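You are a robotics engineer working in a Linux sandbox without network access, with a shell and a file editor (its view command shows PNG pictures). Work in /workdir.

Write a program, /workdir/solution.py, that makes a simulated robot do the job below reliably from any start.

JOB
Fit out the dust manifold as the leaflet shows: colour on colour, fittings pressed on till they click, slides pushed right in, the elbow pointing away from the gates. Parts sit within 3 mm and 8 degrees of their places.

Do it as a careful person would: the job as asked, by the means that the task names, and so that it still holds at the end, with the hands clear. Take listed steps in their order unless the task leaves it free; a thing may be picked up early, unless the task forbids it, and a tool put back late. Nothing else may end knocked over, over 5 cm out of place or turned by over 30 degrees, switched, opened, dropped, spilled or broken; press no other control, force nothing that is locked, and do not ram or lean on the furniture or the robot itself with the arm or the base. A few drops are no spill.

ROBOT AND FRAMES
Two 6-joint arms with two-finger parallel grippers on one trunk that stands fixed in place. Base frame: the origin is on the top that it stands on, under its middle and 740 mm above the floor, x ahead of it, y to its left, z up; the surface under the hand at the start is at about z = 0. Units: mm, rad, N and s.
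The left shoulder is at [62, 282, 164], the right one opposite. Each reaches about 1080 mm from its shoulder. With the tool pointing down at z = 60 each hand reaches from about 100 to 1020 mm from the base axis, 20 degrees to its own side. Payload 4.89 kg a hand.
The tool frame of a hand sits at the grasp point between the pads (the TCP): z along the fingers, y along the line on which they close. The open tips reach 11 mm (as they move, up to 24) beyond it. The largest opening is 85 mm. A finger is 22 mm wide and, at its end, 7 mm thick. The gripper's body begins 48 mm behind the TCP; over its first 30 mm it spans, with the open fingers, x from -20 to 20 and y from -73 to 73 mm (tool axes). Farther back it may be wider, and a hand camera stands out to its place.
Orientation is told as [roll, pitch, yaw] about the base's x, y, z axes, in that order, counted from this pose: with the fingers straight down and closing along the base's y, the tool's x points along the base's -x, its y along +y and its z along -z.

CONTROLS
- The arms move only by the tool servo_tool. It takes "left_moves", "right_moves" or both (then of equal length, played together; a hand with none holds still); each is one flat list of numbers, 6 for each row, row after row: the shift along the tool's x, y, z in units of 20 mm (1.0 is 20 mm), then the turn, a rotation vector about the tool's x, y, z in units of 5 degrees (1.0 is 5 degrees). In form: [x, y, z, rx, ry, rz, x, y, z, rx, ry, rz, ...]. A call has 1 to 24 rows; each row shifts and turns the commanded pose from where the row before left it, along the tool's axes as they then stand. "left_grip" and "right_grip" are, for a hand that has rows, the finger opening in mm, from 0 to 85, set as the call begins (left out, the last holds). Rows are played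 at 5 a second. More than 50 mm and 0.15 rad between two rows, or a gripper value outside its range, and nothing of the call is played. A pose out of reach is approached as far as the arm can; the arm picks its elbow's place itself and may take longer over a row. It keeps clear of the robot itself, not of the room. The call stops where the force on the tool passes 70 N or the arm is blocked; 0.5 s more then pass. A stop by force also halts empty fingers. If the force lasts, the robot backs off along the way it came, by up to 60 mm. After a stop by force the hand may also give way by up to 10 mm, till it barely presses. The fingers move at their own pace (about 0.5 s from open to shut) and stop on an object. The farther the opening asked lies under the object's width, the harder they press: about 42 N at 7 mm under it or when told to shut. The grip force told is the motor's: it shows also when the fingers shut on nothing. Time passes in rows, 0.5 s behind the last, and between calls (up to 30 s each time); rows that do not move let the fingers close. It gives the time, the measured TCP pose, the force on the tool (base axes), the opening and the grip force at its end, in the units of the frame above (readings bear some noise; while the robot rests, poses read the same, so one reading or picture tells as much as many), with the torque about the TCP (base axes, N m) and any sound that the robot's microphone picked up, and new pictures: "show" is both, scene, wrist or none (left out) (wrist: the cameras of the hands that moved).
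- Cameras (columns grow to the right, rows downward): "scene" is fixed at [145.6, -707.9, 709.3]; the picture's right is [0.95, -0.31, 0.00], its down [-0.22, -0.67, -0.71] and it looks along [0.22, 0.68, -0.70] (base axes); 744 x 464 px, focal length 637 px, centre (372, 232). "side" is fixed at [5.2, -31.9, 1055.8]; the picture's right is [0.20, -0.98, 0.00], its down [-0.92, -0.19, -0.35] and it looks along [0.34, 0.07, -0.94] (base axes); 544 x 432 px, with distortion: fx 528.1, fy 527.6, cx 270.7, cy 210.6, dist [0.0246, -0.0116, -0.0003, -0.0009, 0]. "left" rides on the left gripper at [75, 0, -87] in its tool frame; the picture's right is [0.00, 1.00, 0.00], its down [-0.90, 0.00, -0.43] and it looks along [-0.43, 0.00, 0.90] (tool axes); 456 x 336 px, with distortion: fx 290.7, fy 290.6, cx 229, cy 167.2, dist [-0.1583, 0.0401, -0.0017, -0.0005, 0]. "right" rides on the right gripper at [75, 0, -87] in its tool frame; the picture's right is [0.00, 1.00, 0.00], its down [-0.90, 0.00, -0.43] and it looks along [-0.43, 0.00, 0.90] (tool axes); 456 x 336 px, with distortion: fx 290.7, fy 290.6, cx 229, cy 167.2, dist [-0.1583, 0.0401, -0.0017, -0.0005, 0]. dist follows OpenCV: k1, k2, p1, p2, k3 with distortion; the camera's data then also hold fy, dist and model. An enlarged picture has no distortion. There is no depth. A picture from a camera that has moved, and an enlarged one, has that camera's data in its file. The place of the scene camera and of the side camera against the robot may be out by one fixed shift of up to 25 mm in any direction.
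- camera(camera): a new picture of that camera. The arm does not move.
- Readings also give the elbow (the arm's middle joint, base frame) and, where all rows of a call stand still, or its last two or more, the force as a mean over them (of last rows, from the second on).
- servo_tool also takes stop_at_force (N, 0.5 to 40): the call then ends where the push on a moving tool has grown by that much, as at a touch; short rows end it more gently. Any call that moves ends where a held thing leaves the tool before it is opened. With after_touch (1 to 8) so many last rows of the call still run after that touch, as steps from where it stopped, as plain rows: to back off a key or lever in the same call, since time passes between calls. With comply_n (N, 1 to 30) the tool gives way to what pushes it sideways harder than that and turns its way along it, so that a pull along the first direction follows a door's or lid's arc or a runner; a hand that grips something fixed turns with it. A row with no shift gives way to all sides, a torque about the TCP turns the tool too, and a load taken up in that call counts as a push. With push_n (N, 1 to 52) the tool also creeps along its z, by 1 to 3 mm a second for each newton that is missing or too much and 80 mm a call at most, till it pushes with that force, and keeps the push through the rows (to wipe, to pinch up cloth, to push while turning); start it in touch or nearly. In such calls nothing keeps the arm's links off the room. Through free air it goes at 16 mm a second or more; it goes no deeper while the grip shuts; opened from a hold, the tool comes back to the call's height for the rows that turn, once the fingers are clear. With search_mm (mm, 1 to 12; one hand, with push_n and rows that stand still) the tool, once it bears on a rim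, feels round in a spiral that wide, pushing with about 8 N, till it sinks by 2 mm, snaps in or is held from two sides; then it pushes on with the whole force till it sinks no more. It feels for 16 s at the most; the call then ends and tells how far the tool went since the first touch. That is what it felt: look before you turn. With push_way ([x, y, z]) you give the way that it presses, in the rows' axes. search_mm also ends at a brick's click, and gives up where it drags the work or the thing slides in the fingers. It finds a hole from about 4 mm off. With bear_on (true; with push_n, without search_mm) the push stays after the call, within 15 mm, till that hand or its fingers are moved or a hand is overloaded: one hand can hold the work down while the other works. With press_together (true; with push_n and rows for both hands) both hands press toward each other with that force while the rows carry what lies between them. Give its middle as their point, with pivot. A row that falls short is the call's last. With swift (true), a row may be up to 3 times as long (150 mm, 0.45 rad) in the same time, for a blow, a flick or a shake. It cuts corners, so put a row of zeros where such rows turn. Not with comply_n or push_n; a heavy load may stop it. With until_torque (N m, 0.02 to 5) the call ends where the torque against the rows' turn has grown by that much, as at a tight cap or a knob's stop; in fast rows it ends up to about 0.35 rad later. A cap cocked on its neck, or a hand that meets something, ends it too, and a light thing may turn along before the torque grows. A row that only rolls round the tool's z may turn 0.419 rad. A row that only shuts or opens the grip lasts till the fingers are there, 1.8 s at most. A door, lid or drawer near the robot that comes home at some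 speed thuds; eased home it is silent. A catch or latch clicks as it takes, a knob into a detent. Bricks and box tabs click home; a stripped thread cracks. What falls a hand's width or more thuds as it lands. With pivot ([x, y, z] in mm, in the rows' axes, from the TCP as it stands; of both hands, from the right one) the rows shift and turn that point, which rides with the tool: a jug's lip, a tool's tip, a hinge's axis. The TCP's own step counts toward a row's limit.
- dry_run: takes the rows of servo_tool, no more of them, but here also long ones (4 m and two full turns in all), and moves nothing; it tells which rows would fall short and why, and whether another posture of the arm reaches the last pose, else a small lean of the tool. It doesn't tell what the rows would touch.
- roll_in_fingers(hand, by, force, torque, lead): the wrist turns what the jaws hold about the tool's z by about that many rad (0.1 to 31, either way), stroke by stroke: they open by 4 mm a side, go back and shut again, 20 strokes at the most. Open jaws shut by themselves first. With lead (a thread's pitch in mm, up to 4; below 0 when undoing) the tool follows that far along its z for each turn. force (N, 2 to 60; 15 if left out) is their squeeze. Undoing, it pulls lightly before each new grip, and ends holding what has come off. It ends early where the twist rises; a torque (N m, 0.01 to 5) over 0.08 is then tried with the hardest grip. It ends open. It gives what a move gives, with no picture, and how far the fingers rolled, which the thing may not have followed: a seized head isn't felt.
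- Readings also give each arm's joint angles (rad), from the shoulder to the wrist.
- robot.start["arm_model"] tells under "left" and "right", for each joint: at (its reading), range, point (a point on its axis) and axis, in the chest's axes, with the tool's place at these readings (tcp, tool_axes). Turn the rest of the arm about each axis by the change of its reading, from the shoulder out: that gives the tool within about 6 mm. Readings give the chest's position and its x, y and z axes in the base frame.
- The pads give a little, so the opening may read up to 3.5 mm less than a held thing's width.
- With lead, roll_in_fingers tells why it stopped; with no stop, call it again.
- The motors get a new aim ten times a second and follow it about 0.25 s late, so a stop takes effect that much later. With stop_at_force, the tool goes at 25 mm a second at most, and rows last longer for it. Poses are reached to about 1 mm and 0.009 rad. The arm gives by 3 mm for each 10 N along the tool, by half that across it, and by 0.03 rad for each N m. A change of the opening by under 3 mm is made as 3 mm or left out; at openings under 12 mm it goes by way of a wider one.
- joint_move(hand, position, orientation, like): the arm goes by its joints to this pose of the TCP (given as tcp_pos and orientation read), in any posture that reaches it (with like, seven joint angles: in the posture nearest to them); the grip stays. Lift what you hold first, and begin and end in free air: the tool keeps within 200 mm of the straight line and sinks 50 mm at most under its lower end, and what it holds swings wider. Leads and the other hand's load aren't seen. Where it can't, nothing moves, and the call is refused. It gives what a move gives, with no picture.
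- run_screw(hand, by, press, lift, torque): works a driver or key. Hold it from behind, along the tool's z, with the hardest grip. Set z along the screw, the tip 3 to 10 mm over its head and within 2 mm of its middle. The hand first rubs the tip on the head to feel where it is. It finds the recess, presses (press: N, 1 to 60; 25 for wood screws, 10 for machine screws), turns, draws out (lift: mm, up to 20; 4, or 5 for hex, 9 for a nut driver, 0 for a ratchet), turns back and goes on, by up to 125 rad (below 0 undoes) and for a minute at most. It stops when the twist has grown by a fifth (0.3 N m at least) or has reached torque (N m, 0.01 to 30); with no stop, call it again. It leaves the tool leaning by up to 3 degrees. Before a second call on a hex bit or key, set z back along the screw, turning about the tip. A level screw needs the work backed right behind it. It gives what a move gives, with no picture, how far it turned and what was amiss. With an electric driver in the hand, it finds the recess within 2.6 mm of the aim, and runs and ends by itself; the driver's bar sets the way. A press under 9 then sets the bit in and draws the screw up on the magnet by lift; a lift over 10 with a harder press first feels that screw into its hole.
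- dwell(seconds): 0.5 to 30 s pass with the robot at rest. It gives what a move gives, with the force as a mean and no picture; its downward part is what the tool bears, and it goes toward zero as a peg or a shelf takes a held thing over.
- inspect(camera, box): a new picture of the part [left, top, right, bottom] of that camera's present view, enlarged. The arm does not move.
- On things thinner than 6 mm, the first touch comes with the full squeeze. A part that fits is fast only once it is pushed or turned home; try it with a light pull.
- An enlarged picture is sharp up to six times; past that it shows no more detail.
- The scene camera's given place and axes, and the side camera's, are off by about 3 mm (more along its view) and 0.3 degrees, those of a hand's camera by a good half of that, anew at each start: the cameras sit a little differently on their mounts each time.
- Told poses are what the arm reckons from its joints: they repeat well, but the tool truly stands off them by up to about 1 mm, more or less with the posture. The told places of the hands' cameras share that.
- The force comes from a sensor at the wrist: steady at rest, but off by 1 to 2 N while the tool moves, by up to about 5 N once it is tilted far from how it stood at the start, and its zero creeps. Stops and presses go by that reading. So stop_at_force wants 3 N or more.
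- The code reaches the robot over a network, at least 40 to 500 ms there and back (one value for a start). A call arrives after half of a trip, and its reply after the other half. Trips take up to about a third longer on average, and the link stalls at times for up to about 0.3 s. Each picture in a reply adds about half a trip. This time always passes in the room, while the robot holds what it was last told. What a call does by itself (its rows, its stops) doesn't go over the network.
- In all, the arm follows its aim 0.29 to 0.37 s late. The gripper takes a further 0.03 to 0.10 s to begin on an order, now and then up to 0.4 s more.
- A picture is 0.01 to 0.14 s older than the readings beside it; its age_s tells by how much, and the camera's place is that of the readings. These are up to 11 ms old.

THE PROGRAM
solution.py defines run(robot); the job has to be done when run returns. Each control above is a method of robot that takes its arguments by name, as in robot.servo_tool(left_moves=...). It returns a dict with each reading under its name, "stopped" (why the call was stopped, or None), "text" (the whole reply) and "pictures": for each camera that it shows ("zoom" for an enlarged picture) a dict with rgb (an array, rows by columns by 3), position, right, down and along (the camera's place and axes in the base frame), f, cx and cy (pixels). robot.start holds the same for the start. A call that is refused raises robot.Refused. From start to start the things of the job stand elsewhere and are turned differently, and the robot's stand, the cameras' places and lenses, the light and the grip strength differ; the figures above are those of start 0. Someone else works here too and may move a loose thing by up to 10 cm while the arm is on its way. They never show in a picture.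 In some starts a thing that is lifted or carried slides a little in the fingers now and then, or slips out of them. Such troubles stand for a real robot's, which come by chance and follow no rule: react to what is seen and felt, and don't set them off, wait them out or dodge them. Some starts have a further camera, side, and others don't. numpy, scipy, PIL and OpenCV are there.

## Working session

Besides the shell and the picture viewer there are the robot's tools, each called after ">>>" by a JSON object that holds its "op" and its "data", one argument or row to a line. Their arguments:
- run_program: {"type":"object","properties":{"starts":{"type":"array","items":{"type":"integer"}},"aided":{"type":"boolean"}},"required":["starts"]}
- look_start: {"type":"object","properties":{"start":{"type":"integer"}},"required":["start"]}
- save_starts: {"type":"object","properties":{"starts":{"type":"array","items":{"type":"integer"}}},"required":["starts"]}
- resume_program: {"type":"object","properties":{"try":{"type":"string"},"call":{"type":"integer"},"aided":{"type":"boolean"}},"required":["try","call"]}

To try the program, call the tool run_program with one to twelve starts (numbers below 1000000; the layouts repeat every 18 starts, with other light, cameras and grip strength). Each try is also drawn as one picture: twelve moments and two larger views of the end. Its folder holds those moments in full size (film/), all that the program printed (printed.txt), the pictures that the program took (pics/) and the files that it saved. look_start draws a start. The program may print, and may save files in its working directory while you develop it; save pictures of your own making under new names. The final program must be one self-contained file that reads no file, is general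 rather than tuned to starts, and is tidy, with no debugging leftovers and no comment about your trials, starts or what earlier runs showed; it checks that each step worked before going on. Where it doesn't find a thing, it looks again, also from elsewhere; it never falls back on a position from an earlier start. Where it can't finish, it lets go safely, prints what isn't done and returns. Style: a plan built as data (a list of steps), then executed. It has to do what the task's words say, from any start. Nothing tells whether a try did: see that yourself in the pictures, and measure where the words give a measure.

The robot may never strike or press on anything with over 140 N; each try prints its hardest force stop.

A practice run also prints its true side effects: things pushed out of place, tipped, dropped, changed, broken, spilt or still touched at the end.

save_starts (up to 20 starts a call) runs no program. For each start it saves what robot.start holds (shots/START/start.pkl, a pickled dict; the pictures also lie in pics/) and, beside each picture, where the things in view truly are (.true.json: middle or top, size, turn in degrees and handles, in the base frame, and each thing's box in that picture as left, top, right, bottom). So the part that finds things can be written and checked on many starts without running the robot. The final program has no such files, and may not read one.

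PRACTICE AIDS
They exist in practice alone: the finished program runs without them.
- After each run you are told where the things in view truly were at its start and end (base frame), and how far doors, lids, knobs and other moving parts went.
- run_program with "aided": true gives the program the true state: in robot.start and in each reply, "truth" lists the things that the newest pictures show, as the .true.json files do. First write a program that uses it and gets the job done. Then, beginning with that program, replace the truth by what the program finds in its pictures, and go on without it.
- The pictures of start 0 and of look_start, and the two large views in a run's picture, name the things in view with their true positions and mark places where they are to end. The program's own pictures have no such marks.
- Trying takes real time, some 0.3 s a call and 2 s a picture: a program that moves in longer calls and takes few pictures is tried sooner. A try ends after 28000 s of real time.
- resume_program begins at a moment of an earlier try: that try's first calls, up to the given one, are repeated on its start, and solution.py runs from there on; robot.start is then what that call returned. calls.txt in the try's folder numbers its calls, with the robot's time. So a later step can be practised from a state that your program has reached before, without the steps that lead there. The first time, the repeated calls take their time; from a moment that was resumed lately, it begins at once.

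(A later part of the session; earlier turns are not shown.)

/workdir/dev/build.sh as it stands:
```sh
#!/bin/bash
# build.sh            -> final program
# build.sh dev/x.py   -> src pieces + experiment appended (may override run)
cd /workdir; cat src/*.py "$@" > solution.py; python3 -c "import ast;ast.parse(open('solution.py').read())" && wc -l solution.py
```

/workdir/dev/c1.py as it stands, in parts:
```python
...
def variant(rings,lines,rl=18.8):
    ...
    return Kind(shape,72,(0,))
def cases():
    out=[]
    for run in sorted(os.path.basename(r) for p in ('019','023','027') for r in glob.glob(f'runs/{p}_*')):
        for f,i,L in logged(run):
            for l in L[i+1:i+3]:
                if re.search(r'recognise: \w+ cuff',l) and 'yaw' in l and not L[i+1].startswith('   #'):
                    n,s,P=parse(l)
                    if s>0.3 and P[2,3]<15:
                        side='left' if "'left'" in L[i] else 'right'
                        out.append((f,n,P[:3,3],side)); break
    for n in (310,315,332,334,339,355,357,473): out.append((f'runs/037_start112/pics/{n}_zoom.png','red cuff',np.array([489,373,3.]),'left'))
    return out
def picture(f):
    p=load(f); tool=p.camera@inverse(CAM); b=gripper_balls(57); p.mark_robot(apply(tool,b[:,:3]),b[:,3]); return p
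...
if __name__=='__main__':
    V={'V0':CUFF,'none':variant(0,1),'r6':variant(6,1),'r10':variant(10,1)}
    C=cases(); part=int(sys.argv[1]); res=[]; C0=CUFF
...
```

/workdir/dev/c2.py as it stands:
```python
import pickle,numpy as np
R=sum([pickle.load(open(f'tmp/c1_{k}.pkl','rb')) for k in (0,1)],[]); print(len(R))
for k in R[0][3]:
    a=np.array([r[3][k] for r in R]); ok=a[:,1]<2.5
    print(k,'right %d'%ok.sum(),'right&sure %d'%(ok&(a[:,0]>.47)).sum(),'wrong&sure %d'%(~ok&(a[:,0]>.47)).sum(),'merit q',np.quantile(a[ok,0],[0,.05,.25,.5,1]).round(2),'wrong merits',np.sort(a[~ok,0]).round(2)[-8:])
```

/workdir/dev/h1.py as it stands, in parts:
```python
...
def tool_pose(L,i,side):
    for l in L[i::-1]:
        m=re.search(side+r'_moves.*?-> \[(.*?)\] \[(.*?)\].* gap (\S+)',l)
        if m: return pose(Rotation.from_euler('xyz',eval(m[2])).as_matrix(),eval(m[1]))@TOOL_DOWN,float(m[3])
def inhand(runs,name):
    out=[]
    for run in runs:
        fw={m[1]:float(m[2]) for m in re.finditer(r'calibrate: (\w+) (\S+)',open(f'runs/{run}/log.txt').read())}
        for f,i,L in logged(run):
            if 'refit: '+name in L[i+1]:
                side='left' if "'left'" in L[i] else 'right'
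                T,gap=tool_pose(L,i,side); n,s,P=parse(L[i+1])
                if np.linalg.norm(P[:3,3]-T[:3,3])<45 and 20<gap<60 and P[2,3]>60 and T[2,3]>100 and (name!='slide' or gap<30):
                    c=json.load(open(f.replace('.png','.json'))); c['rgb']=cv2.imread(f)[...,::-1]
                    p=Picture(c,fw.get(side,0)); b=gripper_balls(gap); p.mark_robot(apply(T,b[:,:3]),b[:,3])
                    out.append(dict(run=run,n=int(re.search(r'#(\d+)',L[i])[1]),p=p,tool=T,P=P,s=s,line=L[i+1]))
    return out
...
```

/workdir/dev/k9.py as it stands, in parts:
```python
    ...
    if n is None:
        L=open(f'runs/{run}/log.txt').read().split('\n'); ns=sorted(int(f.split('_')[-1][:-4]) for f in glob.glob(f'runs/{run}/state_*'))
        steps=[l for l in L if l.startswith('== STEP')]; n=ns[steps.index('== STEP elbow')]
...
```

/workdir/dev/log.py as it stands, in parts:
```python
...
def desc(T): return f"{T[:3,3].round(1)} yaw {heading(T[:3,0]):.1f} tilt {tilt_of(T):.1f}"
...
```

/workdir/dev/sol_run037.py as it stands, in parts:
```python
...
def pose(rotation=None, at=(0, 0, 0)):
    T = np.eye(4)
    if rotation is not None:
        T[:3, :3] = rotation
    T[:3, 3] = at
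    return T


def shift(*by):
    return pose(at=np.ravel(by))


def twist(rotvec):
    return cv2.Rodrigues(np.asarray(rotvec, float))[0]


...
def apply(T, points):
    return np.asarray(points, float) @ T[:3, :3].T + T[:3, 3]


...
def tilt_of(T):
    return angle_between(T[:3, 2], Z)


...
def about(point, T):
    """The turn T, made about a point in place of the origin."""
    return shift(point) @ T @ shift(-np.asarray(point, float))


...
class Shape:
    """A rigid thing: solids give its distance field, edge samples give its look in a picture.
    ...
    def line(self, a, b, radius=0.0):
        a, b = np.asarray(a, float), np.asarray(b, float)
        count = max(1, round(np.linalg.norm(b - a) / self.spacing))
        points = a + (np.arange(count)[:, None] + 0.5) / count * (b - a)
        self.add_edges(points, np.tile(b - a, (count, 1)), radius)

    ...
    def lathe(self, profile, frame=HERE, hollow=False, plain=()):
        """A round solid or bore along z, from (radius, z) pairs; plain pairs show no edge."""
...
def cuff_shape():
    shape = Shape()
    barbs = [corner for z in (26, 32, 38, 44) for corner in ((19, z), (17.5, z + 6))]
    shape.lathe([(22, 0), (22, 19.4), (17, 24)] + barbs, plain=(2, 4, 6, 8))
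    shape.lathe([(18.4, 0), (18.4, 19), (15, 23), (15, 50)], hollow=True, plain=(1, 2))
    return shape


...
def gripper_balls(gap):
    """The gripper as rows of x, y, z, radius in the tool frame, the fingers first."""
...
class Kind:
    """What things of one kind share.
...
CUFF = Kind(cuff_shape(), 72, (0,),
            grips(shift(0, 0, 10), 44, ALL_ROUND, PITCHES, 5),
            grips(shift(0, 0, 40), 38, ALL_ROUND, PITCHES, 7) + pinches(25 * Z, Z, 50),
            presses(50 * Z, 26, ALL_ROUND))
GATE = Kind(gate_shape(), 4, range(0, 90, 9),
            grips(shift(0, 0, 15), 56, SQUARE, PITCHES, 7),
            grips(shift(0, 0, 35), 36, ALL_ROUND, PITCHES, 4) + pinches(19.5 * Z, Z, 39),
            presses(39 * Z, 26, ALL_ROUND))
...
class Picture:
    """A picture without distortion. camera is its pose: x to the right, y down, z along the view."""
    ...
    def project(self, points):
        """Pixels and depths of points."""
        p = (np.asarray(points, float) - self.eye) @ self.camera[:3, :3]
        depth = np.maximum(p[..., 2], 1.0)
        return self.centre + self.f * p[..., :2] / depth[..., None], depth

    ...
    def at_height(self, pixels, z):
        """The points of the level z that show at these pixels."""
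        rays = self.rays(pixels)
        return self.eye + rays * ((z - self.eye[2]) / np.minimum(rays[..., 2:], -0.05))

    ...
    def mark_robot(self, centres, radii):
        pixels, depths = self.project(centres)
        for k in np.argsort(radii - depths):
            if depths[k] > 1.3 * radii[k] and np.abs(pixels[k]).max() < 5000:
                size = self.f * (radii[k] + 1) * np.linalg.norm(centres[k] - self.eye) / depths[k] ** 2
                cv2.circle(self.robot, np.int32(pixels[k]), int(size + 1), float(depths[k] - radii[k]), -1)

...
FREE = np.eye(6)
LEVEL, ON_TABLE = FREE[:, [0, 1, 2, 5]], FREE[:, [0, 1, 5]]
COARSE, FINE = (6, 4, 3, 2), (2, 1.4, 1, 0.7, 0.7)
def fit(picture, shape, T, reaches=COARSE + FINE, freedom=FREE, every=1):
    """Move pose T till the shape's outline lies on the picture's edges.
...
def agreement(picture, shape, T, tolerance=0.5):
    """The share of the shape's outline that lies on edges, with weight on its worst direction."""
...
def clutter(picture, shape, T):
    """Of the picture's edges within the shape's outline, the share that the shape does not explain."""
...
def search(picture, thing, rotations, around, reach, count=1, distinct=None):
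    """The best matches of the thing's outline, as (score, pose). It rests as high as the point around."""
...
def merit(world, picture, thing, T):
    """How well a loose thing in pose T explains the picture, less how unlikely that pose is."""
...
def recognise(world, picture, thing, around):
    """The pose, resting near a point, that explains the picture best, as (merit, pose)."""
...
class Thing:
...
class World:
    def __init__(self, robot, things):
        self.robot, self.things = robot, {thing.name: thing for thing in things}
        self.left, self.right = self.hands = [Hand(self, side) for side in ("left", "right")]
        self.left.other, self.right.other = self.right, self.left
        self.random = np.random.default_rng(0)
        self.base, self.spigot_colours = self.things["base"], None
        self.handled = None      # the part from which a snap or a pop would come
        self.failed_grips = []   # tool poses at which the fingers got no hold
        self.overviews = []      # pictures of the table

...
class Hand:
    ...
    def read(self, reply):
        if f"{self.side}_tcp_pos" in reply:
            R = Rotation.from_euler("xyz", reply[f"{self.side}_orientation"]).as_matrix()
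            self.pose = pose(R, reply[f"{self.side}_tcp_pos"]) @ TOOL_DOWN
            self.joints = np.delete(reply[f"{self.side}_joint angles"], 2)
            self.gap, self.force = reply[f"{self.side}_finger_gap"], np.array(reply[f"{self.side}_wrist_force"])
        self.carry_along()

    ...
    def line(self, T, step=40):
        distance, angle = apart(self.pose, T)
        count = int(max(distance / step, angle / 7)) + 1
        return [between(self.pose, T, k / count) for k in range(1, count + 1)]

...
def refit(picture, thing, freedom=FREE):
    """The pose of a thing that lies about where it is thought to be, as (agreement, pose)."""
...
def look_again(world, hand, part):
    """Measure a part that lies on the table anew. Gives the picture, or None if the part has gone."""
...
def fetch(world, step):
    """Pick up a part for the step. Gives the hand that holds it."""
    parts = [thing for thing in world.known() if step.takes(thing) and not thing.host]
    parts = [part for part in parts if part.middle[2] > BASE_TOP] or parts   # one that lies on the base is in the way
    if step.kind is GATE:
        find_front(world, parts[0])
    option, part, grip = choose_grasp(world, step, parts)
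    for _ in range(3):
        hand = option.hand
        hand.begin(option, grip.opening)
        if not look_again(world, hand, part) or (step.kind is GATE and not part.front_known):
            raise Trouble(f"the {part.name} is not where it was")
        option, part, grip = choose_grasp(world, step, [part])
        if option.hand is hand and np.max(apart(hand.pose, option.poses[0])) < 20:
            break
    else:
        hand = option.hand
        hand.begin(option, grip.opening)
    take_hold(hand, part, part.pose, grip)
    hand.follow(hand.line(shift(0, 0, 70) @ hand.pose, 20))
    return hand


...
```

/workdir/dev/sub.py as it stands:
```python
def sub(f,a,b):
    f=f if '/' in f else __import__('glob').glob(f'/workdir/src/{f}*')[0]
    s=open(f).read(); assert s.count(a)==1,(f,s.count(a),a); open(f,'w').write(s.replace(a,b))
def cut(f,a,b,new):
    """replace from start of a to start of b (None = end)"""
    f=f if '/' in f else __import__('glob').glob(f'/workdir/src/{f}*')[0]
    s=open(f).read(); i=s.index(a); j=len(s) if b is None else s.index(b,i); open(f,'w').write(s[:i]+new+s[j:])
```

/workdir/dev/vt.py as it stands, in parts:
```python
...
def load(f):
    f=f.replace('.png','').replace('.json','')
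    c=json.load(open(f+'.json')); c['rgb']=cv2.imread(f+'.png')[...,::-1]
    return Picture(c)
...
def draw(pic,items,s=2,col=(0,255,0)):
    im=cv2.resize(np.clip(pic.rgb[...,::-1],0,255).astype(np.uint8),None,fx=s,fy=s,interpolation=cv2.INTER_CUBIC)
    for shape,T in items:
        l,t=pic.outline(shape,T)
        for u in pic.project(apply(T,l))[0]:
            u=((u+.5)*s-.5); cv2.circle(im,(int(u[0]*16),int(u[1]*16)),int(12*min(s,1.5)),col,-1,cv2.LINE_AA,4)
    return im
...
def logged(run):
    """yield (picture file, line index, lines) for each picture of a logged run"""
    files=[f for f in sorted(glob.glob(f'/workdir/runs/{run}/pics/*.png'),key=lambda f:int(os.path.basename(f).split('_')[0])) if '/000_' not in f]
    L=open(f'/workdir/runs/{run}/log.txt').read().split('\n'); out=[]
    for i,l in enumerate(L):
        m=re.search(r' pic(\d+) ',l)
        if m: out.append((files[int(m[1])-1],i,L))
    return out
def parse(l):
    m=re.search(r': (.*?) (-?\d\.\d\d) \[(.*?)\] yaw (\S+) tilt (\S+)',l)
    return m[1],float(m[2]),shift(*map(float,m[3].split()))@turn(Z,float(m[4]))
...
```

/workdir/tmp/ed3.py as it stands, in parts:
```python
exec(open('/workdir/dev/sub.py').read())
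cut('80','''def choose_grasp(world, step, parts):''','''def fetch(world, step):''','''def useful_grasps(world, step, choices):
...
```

```bash
cd /workdir && cat > dev/c3.py <<'EOF'
import sys; sys.path.insert(0,'dev')
from c1 import *
V={'V0':CUFF,'r6':variant(6,1),'r10':variant(10,1)}
part=int(sys.argv[1]); rng=np.random.default_rng(part); res=[]
runs=sorted(os.path.basename(r) for p in ('023','027') for r in glob.glob(f'runs/{p}_*'))[part::2]
for run in runs:
    fw={m[1]:float(m[2]) for m in re.finditer(r'calibrate: (\w+) (\S+)',open(f'runs/{run}/log.txt').read())}
    for f,i,L in logged(run):
        if not re.search(r'refit: \w+ cuff',L[i+1]): continue
        side='left' if "'left'" in L[i] else 'right'
        T,gap=tool_pose(L,i,side); n,s,P=parse(L[i+1]); tilt=float(re.search(r'tilt (\S+)',L[i+1])[1])
        if tilt>3 or s<0.4: continue
        c=json.load(open(f.replace('.png','.json'))); c['rgb']=cv2.imread(f)[...,::-1]
        p=Picture(c,fw.get(side,0)); b=gripper_balls(gap); p.mark_robot(apply(T,b[:,:3]),b[:,3])
        held=gap<48 and np.linalg.norm(P[:3,3]-T[:3,3])<45
        start=shift(rng.normal(size=3)*1.2)@about(P[:3,3],pose(twist(rng.normal(size=3)*0.02*held)))@P
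        r={}
        for k,kind in V.items():
            t=Thing(n,kind,n.split()[0]); t.pose=start
            sc,Q=refit(p,t,FREE if held else LEVEL); r[k]=(sc,*(Q[:3,3]-P[:3,3]),tilt_of(Q))
        res.append((f,held,P[2,3],r))
pickle.dump(res,open(f'tmp/c3_{part}.pkl','wb'))
EOF
export OMP_NUM_THREADS=1 OPENBLAS_NUM_THREADS=1; python3 dev/c3.py 0 & python3 dev/c3.py 1; wait; cat > dev/c4.py <<'EOF'
import pickle,numpy as np
np.set_printoptions(suppress=True,precision=2)
R=sum([pickle.load(open(f'tmp/c3_{k}.pkl','rb')) for k in (0,1)],[]); print(len(R))
for name,sel in (('held',lambda r:r[1] and r[2]>100),('seated',lambda r:not r[1] and r[2]>80)):
  for k in R[0][3]:
    a=np.array([r[3][k] for r in R if sel(r)])
    print(name,len(a),k,'score',np.quantile(a[:,0],[0,.05,.5,1]),'mean',a[:,1:4].mean(0),'xy err',np.quantile(np.hypot(a[:,1],a[:,2]),[.5,.95,1]),'z',np.quantile(abs(a[:,3]),[.5,.95,1]),'tilt',np.quantile(a[:,4],[.5,.95,1]))
EOF
python3 dev/c4.py
```

```text
260
held 107 V0 score [0.35 0.56 0.63 0.81] mean [0.01 0.02 0.06] xy err [0.05 0.21 5.75] z [0.03 0.09 4.67] tilt [ 0.28  1.96 15.81]
held 107 r6 score [0.42 0.61 0.69 0.8 ] mean [ 0.03 -0.01 -0.11] xy err [0.06 0.64 5.59] z [0.04 0.22 7.46] tilt [0.3  1.73 6.43]
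held 107 r10 score [0.47 0.62 0.7  0.81] mean [ 0.04 -0.   -0.12] xy err [0.06 0.72 4.19] z [0.04 0.24 7.47] tilt [0.3  1.62 4.81]
seated 117 V0 score [0.25 0.34 0.55 0.76] mean [ 0.04  0.05 -1.12] xy err [0.05 3.51 7.05] z [ 0.04  6.53 25.31] tilt [0. 0. 0.]
seated 117 r6 score [0.29 0.36 0.63 0.8 ] mean [-0.06  0.   -0.88] xy err [0.05 2.84 4.55] z [ 0.15  5.49 22.18] tilt [0. 0. 0.]
seated 117 r10 score [0.29 0.35 0.64 0.82] mean [-0.06  0.08 -0.68] xy err [0.06 2.77 4.57] z [ 0.2   5.6  22.15] tilt [0. 0. 0.]
```

```bash
cd /workdir && cat > dev/c5.py <<'EOF'
import sys; sys.path.insert(0,'dev')
from c1 import *
V={'V0':CUFF,'r10':variant(10,1)}
part=int(sys.argv[1]); res=[]
if part==0:
    n_=0
    for run in sorted(os.path.basename(r) for p in ('023','027') for r in glob.glob(f'runs/{p}_*')):
        seen=set()
        for f,i,L in logged(run):
            for l in L[i+1:i+3]:
                if re.search(r'recognise: \w+ gate',l) and 'yaw' in l and not L[i+1].startswith('   #'):
                    n,s,P=parse(l)
                    if s>0.5 and P[2,3]<15 and n not in seen:
                        seen.add(n); p=picture(f); r={}
                        for k,kind in V.items():
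                            CUFF=kind; r[k]=round(recognise(w,p,Thing('c',kind,n.split()[0]),np.r_[P[:2,3],6])[0],2)
                        res.append((s,*r.values()))
    a=np.array(res); print('gate pics',len(a)); print(np.quantile(a,[0,.5,.9,1],axis=0)); print((a[:,:1]-a[:,1:]).min(0))
else:
    for run in ('016_start4','019_start35','023_start47','027_start45','025_start47'):
        for f,i,L in logged(run):
            for l in L[i+1:i+3]:
                if re.search(r'recognise: \w+ cuff',l) and 'yaw' in l and not L[i+1].startswith('   #') and float(re.search(r'tilt (\S+)',l)[1])>30:
                    n,s,P=parse(l); p=picture(f); r={}
                    for k,kind in V.items():
                        CUFF=kind; sc,T=recognise(w,p,Thing('c',kind,n.split()[0],tumbled=True),np.r_[apply(P,0*Z)[:2]+0,6] if 0 else np.r_[p.at_height(p.size/2,22)[:2],6]); r[k]=(round(sc,2),T is not None and desc(T))
                    print(run,f[-14:],l.strip(),'\n    ',r)
EOF
export OMP_NUM_THREADS=1 OPENBLAS_NUM_THREADS=1; python3 dev/c5.py 0 & python3 dev/c5.py 1; wait
```

```text
016_start4 s/412_zoom.png > recognise: red cuff 0.38 [399.1  73.   21. ] yaw -23.4 tilt 99.7 (0.4s) 
     {'V0': (0, False), 'r10': (0, False)}
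016_start4 s/415_zoom.png > recognise: red cuff 0.42 [401.7  75.   21.7] yaw -21.3 tilt 102.4 (0.3s) 
     {'V0': (np.float64(0.28), 'at [401.4  74.8  18.8] yaw -21.2 tilt 102.3'), 'r10': (np.float64(0.13), 'at [401.5  74.8  18.3] yaw -21.4 tilt 102.3')}
016_start4 s/416_zoom.png > recognise: red cuff 0.22 [389.4  61.4  97. ] yaw -21.6 tilt 102.4 (0.3s) 
     {'V0': (np.float64(0.33), 'at [401.3  74.7  19. ] yaw -21.3 tilt 102.4'), 'r10': (np.float64(0.14), 'at [401.5  74.8  18.3] yaw -21.6 tilt 102.4')}
016_start4 s/445_zoom.png > recognise: red cuff 0.46 [396.1  73.8  23.5] yaw -21.3 tilt 100.4 (0.3s) 
     {'V0': (np.float64(0.14), 'at [397.1  74.9  24.1] yaw -11.2 tilt 94.5'), 'r10': (np.float64(0.1), 'at [393.5  78.6  52.2] yaw 12.6 tilt 135.0')}
016_start4 s/448_zoom.png > recognise: red cuff 0.60 [397.4  73.6  21.2] yaw -20.6 tilt 96.0 (0.2s) 
     {'V0': (np.float64(0.51), 'at [397.   73.5  21.9] yaw -19.7 tilt 97.1'), 'r10': (np.float64(0.35), 'at [398.6  72.3  18.1] yaw -19.7 tilt 96.1')}
016_start4 s/451_zoom.png > recognise: red cuff 0.48 [398.6  72.8  22.4] yaw -21.8 tilt 99.1 (0.4s) 
     {'V0': (np.float64(0.42), 'at [399.   74.   23.3] yaw -21.2 tilt 99.7'), 'r10': (np.float64(0.54), 'at [398.1  70.5  20.3] yaw -19.2 tilt 96.3')}
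023_start47 s/375_zoom.png > recognise: red cuff 0.28 [584.5 261.7  29.4] yaw -72.6 tilt 101.8 (0.6s) 
     {'V0': (np.float64(0.6), 'at [584.1 260.4  23.5] yaw -68.5 tilt 95.7'), 'r10': (np.float64(0.17), 'at [584.8 261.7  28.8] yaw -73.2 tilt 101.8')}
023_start47 s/382_zoom.png > recognise: red cuff 0.50 [585.5 261.8  21.8] yaw -69.0 tilt 96.2 (0.4s) 
     {'V0': (np.float64(0.59), 'at [585.5 261.9  22.5] yaw -69.3 tilt 96.3'), 'r10': (np.float64(0.52), 'at [586.3 261.5  21.3] yaw -68.9 tilt 95.9')}
gate pics 60
[[ 0.52   0.03  -0.04 ]
 [ 0.79   0.175  0.13 ]
 [ 0.84   0.251  0.271]
 [ 0.86   0.31   0.34 ]]
[0.3  0.33]
```

```bash
cd /workdir && cat >> dev/c1.py <<'EOF'
EOF
python3 - <<'EOF'
s=open('/workdir/dev/c1.py').read()
s=s.replace("def cases():","""def inner(rl,first=True,r_in=17.5):
    shape=Shape()
    barbs=[corner for z in (26,32,38,44) for corner in ((19,z),(r_in,z+6))]
    shape.lathe([(22,0),(22,19.4),(17,24)]+barbs, plain=(2,5,7,9) if first else (2,3,5,7,9))
    shape.lathe([(18.4,0),(18.4,19),(15,23),(15,50)],hollow=True,plain=(1,2))
    if rl: shape.line(26*Z,45*Z,rl)
    return Kind(shape,72,(0,))
def cases():""")
s=s.replace("V={'V0':CUFF,'none':variant(0,1),'r6':variant(6,1),'r10':variant(10,1)}","V={'none':variant(0,1),'in':inner(18.8),'in_nofirst':inner(18.8,False),'in_noline':inner(0)}")
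open('/workdir/dev/c1.py','w').write(s)
s=open('/workdir/dev/c5.py').read()
s=s.replace("V={'V0':CUFF,'r10':variant(10,1)}","V={'V0':CUFF,'in':inner(18.8),'in_nofirst':inner(18.8,False),'in_noline':inner(0)}")
s=s.replace("r[k]=(round(sc,2),T is not None and desc(T))","r[k]=(float(round(sc,2)),T is not None and desc(T))").replace("'\\n    ',r)","*[f'\\n    {k} {v}' for k,v in r.items()])")
open('/workdir/dev/c5.py','w').write(s)
EOF
export OMP_NUM_THREADS=1 OPENBLAS_NUM_THREADS=1; python3 dev/c5.py 1; python3 dev/c1.py 0 & python3 dev/c1.py 1; wait; python3 dev/c2.py
```

```text
016_start4 s/412_zoom.png > recognise: red cuff 0.38 [399.1  73.   21. ] yaw -23.4 tilt 99.7 (0.4s) 
    V0 (0.0, False) 
    in (0.0, False) 
    in_nofirst (0.0, False) 
    in_noline (0.0, False)
016_start4 s/415_zoom.png > recognise: red cuff 0.42 [401.7  75.   21.7] yaw -21.3 tilt 102.4 (0.3s) 
    V0 (0.28, 'at [401.4  74.8  18.8] yaw -21.2 tilt 102.3') 
    in (0.29, 'at [401.4  74.7  18.8] yaw -21.4 tilt 102.4') 
    in_nofirst (0.29, 'at [401.5  74.8  18.7] yaw -21.5 tilt 102.3') 
    in_noline (0.31, 'at [401.3  74.7  19.1] yaw -21.4 tilt 102.3')
016_start4 s/416_zoom.png > recognise: red cuff 0.22 [389.4  61.4  97. ] yaw -21.6 tilt 102.4 (0.3s) 
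    V0 (0.33, 'at [401.3  74.7  19. ] yaw -21.3 tilt 102.4') 
    in (0.32, 'at [401.3  74.6  19.1] yaw -21.6 tilt 102.4') 
    in_nofirst (0.27, 'at [401.5  74.8  18.4] yaw -21.6 tilt 102.3') 
    in_noline (0.34, 'at [401.2  74.5  19.6] yaw -21.5 tilt 102.2')
016_start4 s/445_zoom.png > recognise: red cuff 0.46 [396.1  73.8  23.5] yaw -21.3 tilt 100.4 (0.3s) 
    V0 (0.14, 'at [397.1  74.9  24.1] yaw -11.2 tilt 94.5') 
    in (0.14, 'at [397.5  77.6  28.2] yaw -11.8 tilt 92.8') 
    in_nofirst (0.13, 'at [396.3  80.3  30.7] yaw -10.0 tilt 106.8') 
    in_noline (0.12, 'at [397.3  76.6  26.7] yaw -11.5 tilt 93.3')
016_start4 s/448_zoom.png > recognise: red cuff 0.60 [397.4  73.6  21.2] yaw -20.6 tilt 96.0 (0.2s) 
    V0 (0.51, 'at [397.   73.5  21.9] yaw -19.7 tilt 97.1') 
    in (0.46, 'at [399.2  72.   16.8] yaw -19.9 tilt 96.4') 
    in_nofirst (0.47, 'at [399.   72.2  17.3] yaw -20.0 tilt 96.6') 
    in_noline (0.5, 'at [397.   73.9  22.1] yaw -20.0 tilt 98.0')
016_start4 s/451_zoom.png > recognise: red cuff 0.48 [398.6  72.8  22.4] yaw -21.8 tilt 99.1 (0.4s) 
    V0 (0.42, 'at [399.   74.   23.3] yaw -21.2 tilt 99.7') 
    in (0.3, 'at [399.1  74.4  23.4] yaw -22.0 tilt 101.5') 
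    in_nofirst (0.45, 'at [398.   70.7  20.2] yaw -17.2 tilt 93.2') 
    in_noline (0.45, 'at [398.   70.6  19.9] yaw -17.3 tilt 93.5')
023_start47 s/375_zoom.png > recognise: red cuff 0.28 [584.5 261.7  29.4] yaw -72.6 tilt 101.8 (0.6s) 
    V0 (0.6, 'at [584.1 260.4  23.5] yaw -68.5 tilt 95.7') 
    in (0.35, 'at [584.4 261.7  30.7] yaw -73.6 tilt 102.1') 
    in_nofirst (0.32, 'at [584.4 261.7  30.7] yaw -73.7 tilt 102.1') 
    in_noline (0.35, 'at [584.4 261.7  31. ] yaw -73.6 tilt 102.1')
023_start47 s/382_zoom.png > recognise: red cuff 0.50 [585.5 261.8  21.8] yaw -69.0 tilt 96.2 (0.4s) 
    V0 (0.59, 'at [585.5 261.9  22.5] yaw -69.3 tilt 96.3') 
    in (0.59, 'at [586.4 261.5  21.1] yaw -68.8 tilt 95.8') 
    in_nofirst (0.44, 'at [586.6 261.4  20.7] yaw -68.6 tilt 95.7') 
    in_noline (0.49, 'at [586.4 261.5  21.2] yaw -68.8 tilt 95.8')
none /workdir/runs/027_start65/pics/045_zoom.png red cuff [500.1 411.8   3. ]
none /workdir/runs/023_start47/pics/046_zoom.png red cuff [498.4 413.8   4.4]
195
none right 178 right&sure 171 wrong&sure 0 merit q [0.1  0.57 0.68 0.73 0.85] wrong merits [0.31 0.32 0.34 0.36 0.37 0.38 0.39 0.41]
in right 183 right&sure 175 wrong&sure 0 merit q [0.17 0.49 0.66 0.71 0.85] wrong merits [0.17 0.23 0.26 0.26 0.26 0.29 0.34 0.38]
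in_nofirst right 184 right&sure 176 wrong&sure 0 merit q [0.11 0.52 0.68 0.73 0.85] wrong merits [0.23 0.24 0.25 0.28 0.28 0.39 0.39 0.41]
in_noline right 183 right&sure 176 wrong&sure 0 merit q [0.17 0.53 0.66 0.72 0.86] wrong merits [0.17 0.18 0.23 0.24 0.27 0.29 0.36 0.42]
```

```bash
cd /workdir && cat > dev/c6.py <<'EOF'
import sys; sys.path.insert(0,'dev')
from c1 import *
V={'V0':CUFF,'in':inner(0)}
rows=[]
for f in ('runs/023_start47/pics/375_zoom.png','runs/023_start47/pics/382_zoom.png','runs/016_start4/pics/448_zoom.png'):
    p=picture(f); CUFF=V['V0']; s,T=recognise(w,p,Thing('c',CUFF,'red',tumbled=True),np.r_[p.at_height(p.size/2,22)[:2],6])
    u=p.project(apply(T,CUFF.middle))[0]*2; u=u.astype(int); row=[]
    def crop(im):
        im=cv2.copyMakeBorder(im,300,300,300,300,cv2.BORDER_CONSTANT); return im[u[1]+90:u[1]+510,u[0]+90:u[0]+510]
    row.append(crop(draw(p,[],2)))
    for k,kind in V.items():
        Q=fit(p,kind.shape,T,FINE); t=Thing('c',kind,'red'); print(f,k,desc(Q),agreement(p,kind.shape,Q),clutter(p,kind.shape,Q),merit(w,p,t,Q))
        row.append(crop(draw(p,[(kind.shape,Q)],2)))
    rows.append(np.hstack(row))
cv2.imwrite('tmp/a.png',np.vstack(rows))
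EOF
python3 dev/c6.py
```

```text
runs/023_start47/pics/375_zoom.png V0 at [584.1 260.4  23.5] yaw -68.5 tilt 95.7 0.7003156767058966 0.14135654101208747 0.6003156767058966
runs/023_start47/pics/375_zoom.png in at [584.4 261.   25.2] yaw -72.7 tilt 98.4 0.6629050326159891 0.1479953000130922 0.5629050326159891
runs/023_start47/pics/382_zoom.png V0 at [585.5 261.9  22.6] yaw -69.3 tilt 96.3 0.6954437480961317 0.1417994211053782 0.5954437480961318
runs/023_start47/pics/382_zoom.png in at [586.5 261.3  21.2] yaw -69.1 tilt 95.9 0.6831002220754527 0.2443199612952709 0.4887802607801819
runs/016_start4/pics/448_zoom.png V0 at [398.   72.6  19.5] yaw -20.1 tilt 96.0 0.6903625272958145 0.01572090356120608 0.5678171340184198
runs/016_start4/pics/448_zoom.png in at [398.8  72.3  17.6] yaw -19.4 tilt 96.0 0.6656815399906746 0.047809205266340755 0.5002807841294493
```

View /workdir/tmp/a.png

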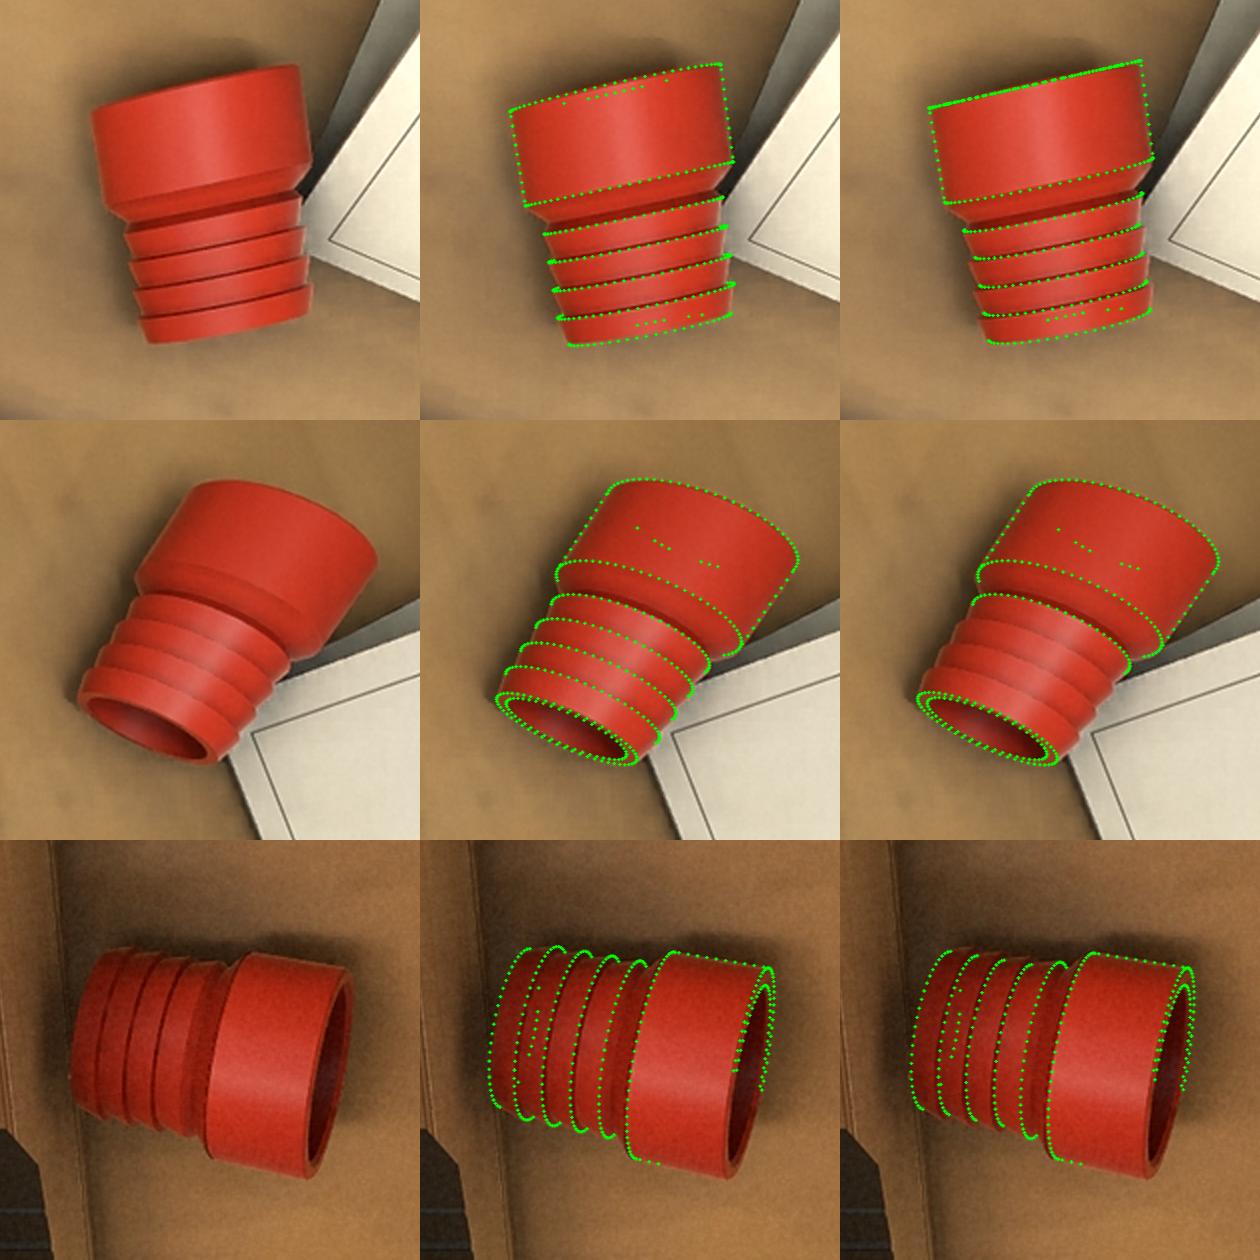

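```bash
cd /workdir && sed -i "s/V={'V0':CUFF,'r6':variant(6,1),'r10':variant(10,1)}/V={'V0':CUFF,'in':inner(18.8),'in185':inner(18.5)}/" dev/c3.py && sed -i "s/V={'V0':CUFF,'in':inner(18.8),'in_nofirst':inner(18.8,False),'in_noline':inner(0)}/V={'V0':CUFF,'in':inner(18.8)}/" dev/c5.py; export OMP_NUM_THREADS=1 OPENBLAS_NUM_THREADS=1; python3 dev/c3.py 0 & python3 dev/c3.py 1; wait; python3 dev/c4.py; python3 dev/c5.py 0; python3 - <<'EOF'
import pickle,numpy as np
R=sum([pickle.load(open(f'tmp/c1_{k}.pkl','rb')) for k in (0,1)],[])
for f,n,best,r in R:
    if r['in'][0]<0.5 or r['in'][1]>2.5: print(f[-36:],n,{k:(round(float(v[0]),2),round(float(v[1]),1)) for k,v in r.items()})
EOF
```

```text
260
held 107 V0 score [0.35 0.56 0.63 0.81] mean [0.01 0.02 0.06] xy err [0.05 0.21 5.75] z [0.03 0.09 4.67] tilt [ 0.28  1.96 15.81]
held 107 in score [0.47 0.62 0.71 0.81] mean [ 0.01 -0.01 -0.11] xy err [0.06 1.25 5.48] z [0.04 0.35 7.45] tilt [0.29 1.94 6.34]
held 107 in185 score [0.48 0.63 0.71 0.81] mean [ 0.01  0.02 -0.18] xy err [0.06 0.17 5.48] z [0.05 0.24 7.45] tilt [0.29 0.86 6.34]
seated 117 V0 score [0.25 0.34 0.55 0.76] mean [ 0.04  0.05 -1.12] xy err [0.05 3.51 7.05] z [ 0.04  6.53 25.31] tilt [0. 0. 0.]
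seated 117 in score [0.32 0.41 0.66 0.85] mean [-0.12 -0.03 -1.1 ] xy err [0.07 3.15 3.77] z [ 0.22  8.1  22.15] tilt [0. 0. 0.]
seated 117 in185 score [0.32 0.41 0.66 0.85] mean [-0.12 -0.03 -1.12] xy err [0.07 3.15 3.77] z [ 0.23  8.1  22.15] tilt [0. 0. 0.]
gate pics 60
[[ 0.52   0.03  -0.04 ]
 [ 0.79   0.175  0.1  ]
 [ 0.84   0.251  0.251]
 [ 0.86   0.31   0.35 ]]
[0.3  0.34]
r/runs/019_start29/pics/463_zoom.png yellow cuff {'none': (0.46, 1.5), 'in': (0.46, 1.6), 'in_nofirst': (0.46, 1.6), 'in_noline': (0.46, 1.6)}
r/runs/019_start32/pics/051_zoom.png yellow cuff {'none': (0.18, 5.9), 'in': (0.32, 1.3), 'in_nofirst': (0.23, 8.2), 'in_noline': (0.24, 11.6)}
r/runs/023_start38/pics/050_zoom.png blue cuff {'none': (0.46, 0.8), 'in': (0.48, 0.1), 'in_nofirst': (0.49, 0.8), 'in_noline': (0.48, 0.9)}
r/runs/023_start52/pics/043_zoom.png red cuff {'none': (0.12, 1.1), 'in': (0.16, 14.5), 'in_nofirst': (0.12, 1.8), 'in_noline': (0.13, 17.4)}
r/runs/027_start40/pics/342_zoom.png red cuff {'none': (0.34, 2.8), 'in': (0.23, 5.8), 'in_nofirst': (0.38, 2.2), 'in_noline': (0.23, 5.7)}
r/runs/027_start45/pics/202_zoom.png yellow cuff {'none': (0.24, 11.9), 'in': (0.17, 0.2), 'in_nofirst': (0.18, 11.0), 'in_noline': (0.17, 0.2)}
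r/runs/027_start65/pics/402_zoom.png red cuff {'none': (0.21, 6.3), 'in': (0.26, 6.5), 'in_nofirst': (0.22, 0.6), 'in_noline': (0.18, 3.2)}
r/runs/019_start22/pics/294_zoom.png red cuff {'none': (0.74, 0.3), 'in': (0.47, 1.7), 'in_nofirst': (0.74, 0.3), 'in_noline': (0.71, 0.2)}
r/runs/019_start29/pics/429_zoom.png red cuff {'none': (0.15, 10.2), 'in': (0.26, 8.2), 'in_nofirst': (0.65, 0.4), 'in_noline': (0.67, 0.4)}
r/runs/019_start31/pics/402_zoom.png blue cuff {'none': (0.78, 0.3), 'in': (0.38, 4.2), 'in_nofirst': (0.78, 0.3), 'in_noline': (0.77, 0.3)}
r/runs/019_start33/pics/374_zoom.png yellow cuff {'none': (0.78, 0.0), 'in': (0.17, 21.9), 'in_nofirst': (0.79, 0.7), 'in_noline': (0.11, 20.7)}
r/runs/019_start43/pics/431_zoom.png red cuff {'none': (0.28, 8.8), 'in': (0.3, 0.6), 'in_nofirst': (0.28, 8.8), 'in_noline': (0.29, 0.6)}
r/runs/023_start38/pics/391_zoom.png blue cuff {'none': (0.19, 3.4), 'in': (0.27, 0.3), 'in_nofirst': (0.19, 3.4), 'in_noline': (0.27, 0.3)}
r/runs/023_start47/pics/363_zoom.png red cuff {'none': (0.72, 0.0), 'in': (0.26, 9.8), 'in_nofirst': (0.17, 9.4), 'in_noline': (0.27, 10.2)}
r/runs/027_start36/pics/047_zoom.png red cuff {'none': (0.36, 0.6), 'in': (0.41, 0.9), 'in_nofirst': (0.37, 0.5), 'in_noline': (0.42, 0.6)}
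r/runs/027_start39/pics/391_zoom.png yellow cuff {'none': (0.32, 0.4), 'in': (0.37, 0.1), 'in_nofirst': (0.38, 0.2), 'in_noline': (0.37, 0.1)}
r/runs/027_start39/pics/398_zoom.png yellow cuff {'none': (0.32, 6.3), 'in': (0.34, 3.7), 'in_nofirst': (0.75, 0.3), 'in_noline': (0.36, 3.8)}
r/runs/027_start40/pics/046_zoom.png red cuff {'none': (0.1, 2.0), 'in': (0.14, 17.1), 'in_nofirst': (0.11, 1.4), 'in_noline': (0.1, 11.3)}
r/runs/027_start41/pics/021_zoom.png blue cuff {'none': (0.22, 6.4), 'in': (0.08, 9.7), 'in_nofirst': (0.25, 5.6), 'in_noline': (0.05, 10.6)}
r/runs/027_start41/pics/042_zoom.png blue cuff {'none': (0.26, 3.8), 'in': (0.17, 13.4), 'in_nofirst': (0.24, 9.4), 'in_noline': (0.17, 10.7)}
r/runs/027_start44/pics/344_zoom.png red cuff {'none': (0.31, 4.6), 'in': (0.37, 0.6), 'in_nofirst': (0.28, 4.9), 'in_noline': (0.37, 0.6)}
r/runs/027_start45/pics/344_zoom.png red cuff {'none': (0.36, 8.1), 'in': (0.29, 11.5), 'in_nofirst': (0.69, 0.4), 'in_noline': (0.29, 11.5)}
```

```bash
cd /workdir && python3 - <<'EOF'
s=open('/workdir/dev/c1.py').read()
s=s.replace("plain=(2,5,7,9) if first else (2,3,5,7,9))","plain=(3,5,7,9) if first=='neck' else (2,5,7,9) if first else (2,3,5,7,9))")
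s=s.replace("V={'none':variant(0,1),'in':inner(18.8),'in_nofirst':inner(18.8,False),'in_noline':inner(0)}","V={'none':variant(0,1),'neck':inner(18.5,'neck'),'neck188':inner(18.8,'neck'),'in185':inner(18.5)}")
open('/workdir/dev/c1.py','w').write(s)
s=open('/workdir/dev/c5.py').read()
s=s.replace("V={'V0':CUFF,'in':inner(18.8)}","V={'V0':CUFF,'neck':inner(18.5,'neck'),'neck188':inner(18.8,'neck'),'in185':inner(18.5)}")
open('/workdir/dev/c5.py','w').write(s)
EOF
export OMP_NUM_THREADS=1 OPENBLAS_NUM_THREADS=1; python3 dev/c5.py 1 | tail -25; python3 dev/c1.py 0 & python3 dev/c1.py 1; wait; python3 dev/c2.py
```

```text
016_start4 s/445_zoom.png > recognise: red cuff 0.46 [396.1  73.8  23.5] yaw -21.3 tilt 100.4 (0.3s) 
    V0 (0.14, 'at [397.1  74.9  24.1] yaw -11.2 tilt 94.5') 
    neck (0.16, 'at [397.5  77.5  28. ] yaw -12.1 tilt 92.4') 
    neck188 (0.12, 'at [393.5  78.8  52.5] yaw 13.8 tilt 134.8') 
    in185 (0.14, 'at [397.4  76.8  26.9] yaw -11.6 tilt 93.3')
016_start4 s/448_zoom.png > recognise: red cuff 0.60 [397.4  73.6  21.2] yaw -20.6 tilt 96.0 (0.2s) 
    V0 (0.51, 'at [397.   73.5  21.9] yaw -19.7 tilt 97.1') 
    neck (0.47, 'at [398.9  72.3  17.5] yaw -19.9 tilt 96.5') 
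    neck188 (0.46, 'at [398.7  72.4  17.7] yaw -19.1 tilt 95.8') 
    in185 (0.49, 'at [399.1  72.1  17.1] yaw -19.9 tilt 96.4')
016_start4 s/451_zoom.png > recognise: red cuff 0.48 [398.6  72.8  22.4] yaw -21.8 tilt 99.1 (0.4s) 
    V0 (0.42, 'at [399.   74.   23.3] yaw -21.2 tilt 99.7') 
    neck (0.46, 'at [398.1  70.7  20.2] yaw -17.3 tilt 93.2') 
    neck188 (0.45, 'at [398.   70.7  20.2] yaw -17.1 tilt 93.1') 
    in185 (0.37, 'at [398.7  72.9  22.1] yaw -22.3 tilt 99.9')
023_start47 s/375_zoom.png > recognise: red cuff 0.28 [584.5 261.7  29.4] yaw -72.6 tilt 101.8 (0.6s) 
    V0 (0.6, 'at [584.1 260.4  23.5] yaw -68.5 tilt 95.7') 
    neck (0.55, 'at [584.6 260.1  20.2] yaw -68.0 tilt 95.3') 
    neck188 (0.51, 'at [584.6 260.1  20. ] yaw -68.0 tilt 95.3') 
    in185 (0.55, 'at [584.6 260.1  20.2] yaw -67.8 tilt 95.2')
023_start47 s/382_zoom.png > recognise: red cuff 0.50 [585.5 261.8  21.8] yaw -69.0 tilt 96.2 (0.4s) 
    V0 (0.59, 'at [585.5 261.9  22.5] yaw -69.3 tilt 96.3') 
    neck (0.54, 'at [586.6 261.5  20.8] yaw -68.7 tilt 95.6') 
    neck188 (0.56, 'at [586.6 261.4  20.8] yaw -68.7 tilt 95.6') 
    in185 (0.6, 'at [586.4 261.5  21.1] yaw -68.9 tilt 95.8')
none /workdir/runs/027_start65/pics/045_zoom.png red cuff [500.1 411.8   3. ]
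none /workdir/runs/023_start47/pics/046_zoom.png red cuff [498.4 413.8   4.4]
195
none right 178 right&sure 171 wrong&sure 0 merit q [0.22 0.57 0.68 0.73 0.85] wrong merits [0.3  0.31 0.34 0.36 0.37 0.38 0.39 0.41]
neck right 179 right&sure 169 wrong&sure 0 merit q [0.1  0.47 0.68 0.74 0.85] wrong merits [0.33 0.34 0.36 0.37 0.38 0.39 0.4  0.41]
neck188 right 175 right&sure 170 wrong&sure 0 merit q [0.23 0.61 0.68 0.74 0.85] wrong merits [0.33 0.33 0.36 0.37 0.38 0.39 0.4  0.41]
in185 right 182 right&sure 173 wrong&sure 0 merit q [0.17 0.53 0.65 0.72 0.85] wrong merits [0.23 0.25 0.25 0.29 0.29 0.34 0.37 0.38]
```

```bash
cd /workdir && python3 - <<'EOF'
exec(open('/workdir/dev/sub.py').read())
sub('20',"""    shape.lathe([(22, 0), (22, 19.4), (17, 24)] + barbs, plain=(2, 4, 6, 8))
""","""    shape.lathe([(22, 0), (22, 19.4), (17, 24)] + barbs, plain=(2, 5, 7, 9))   # barbs show by their grooves
    shape.line(26 * Z, 45 * Z, 18.5)
""")
sub('80',"""        if not look_again(world, hand, part) or (step.kind is GATE and not part.front_known):
""","""        if not look_again(world, hand, part) or (step.kind is GATE and not part.front_known):
            world.failed_grips.append(option.poses[3])   # so the next look comes from elsewhere
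""")
sub('60',"# tool poses at which the fingers got no hold","# tool poses at which no hold was got")
EOF
dev/build.sh && python3 -m pyflakes solution.py 2>/dev/null; diff solution.py dev/sol_run037.py
```

```text
2004 solution.py
283,284c283
<     shape.lathe([(22, 0), (22, 19.4), (17, 24)] + barbs, plain=(2, 5, 7, 9))   # barbs show by their grooves
<     shape.line(26 * Z, 45 * Z, 18.5)
---
>     shape.lathe([(22, 0), (22, 19.4), (17, 24)] + barbs, plain=(2, 4, 6, 8))
926c925
<         self.failed_grips = []   # tool poses at which no hold was got
---
>         self.failed_grips = []   # tool poses at which the fingers got no hold
1529d1527
<             world.failed_grips.append(option.poses[3])   # so the next look comes from elsewhere
```

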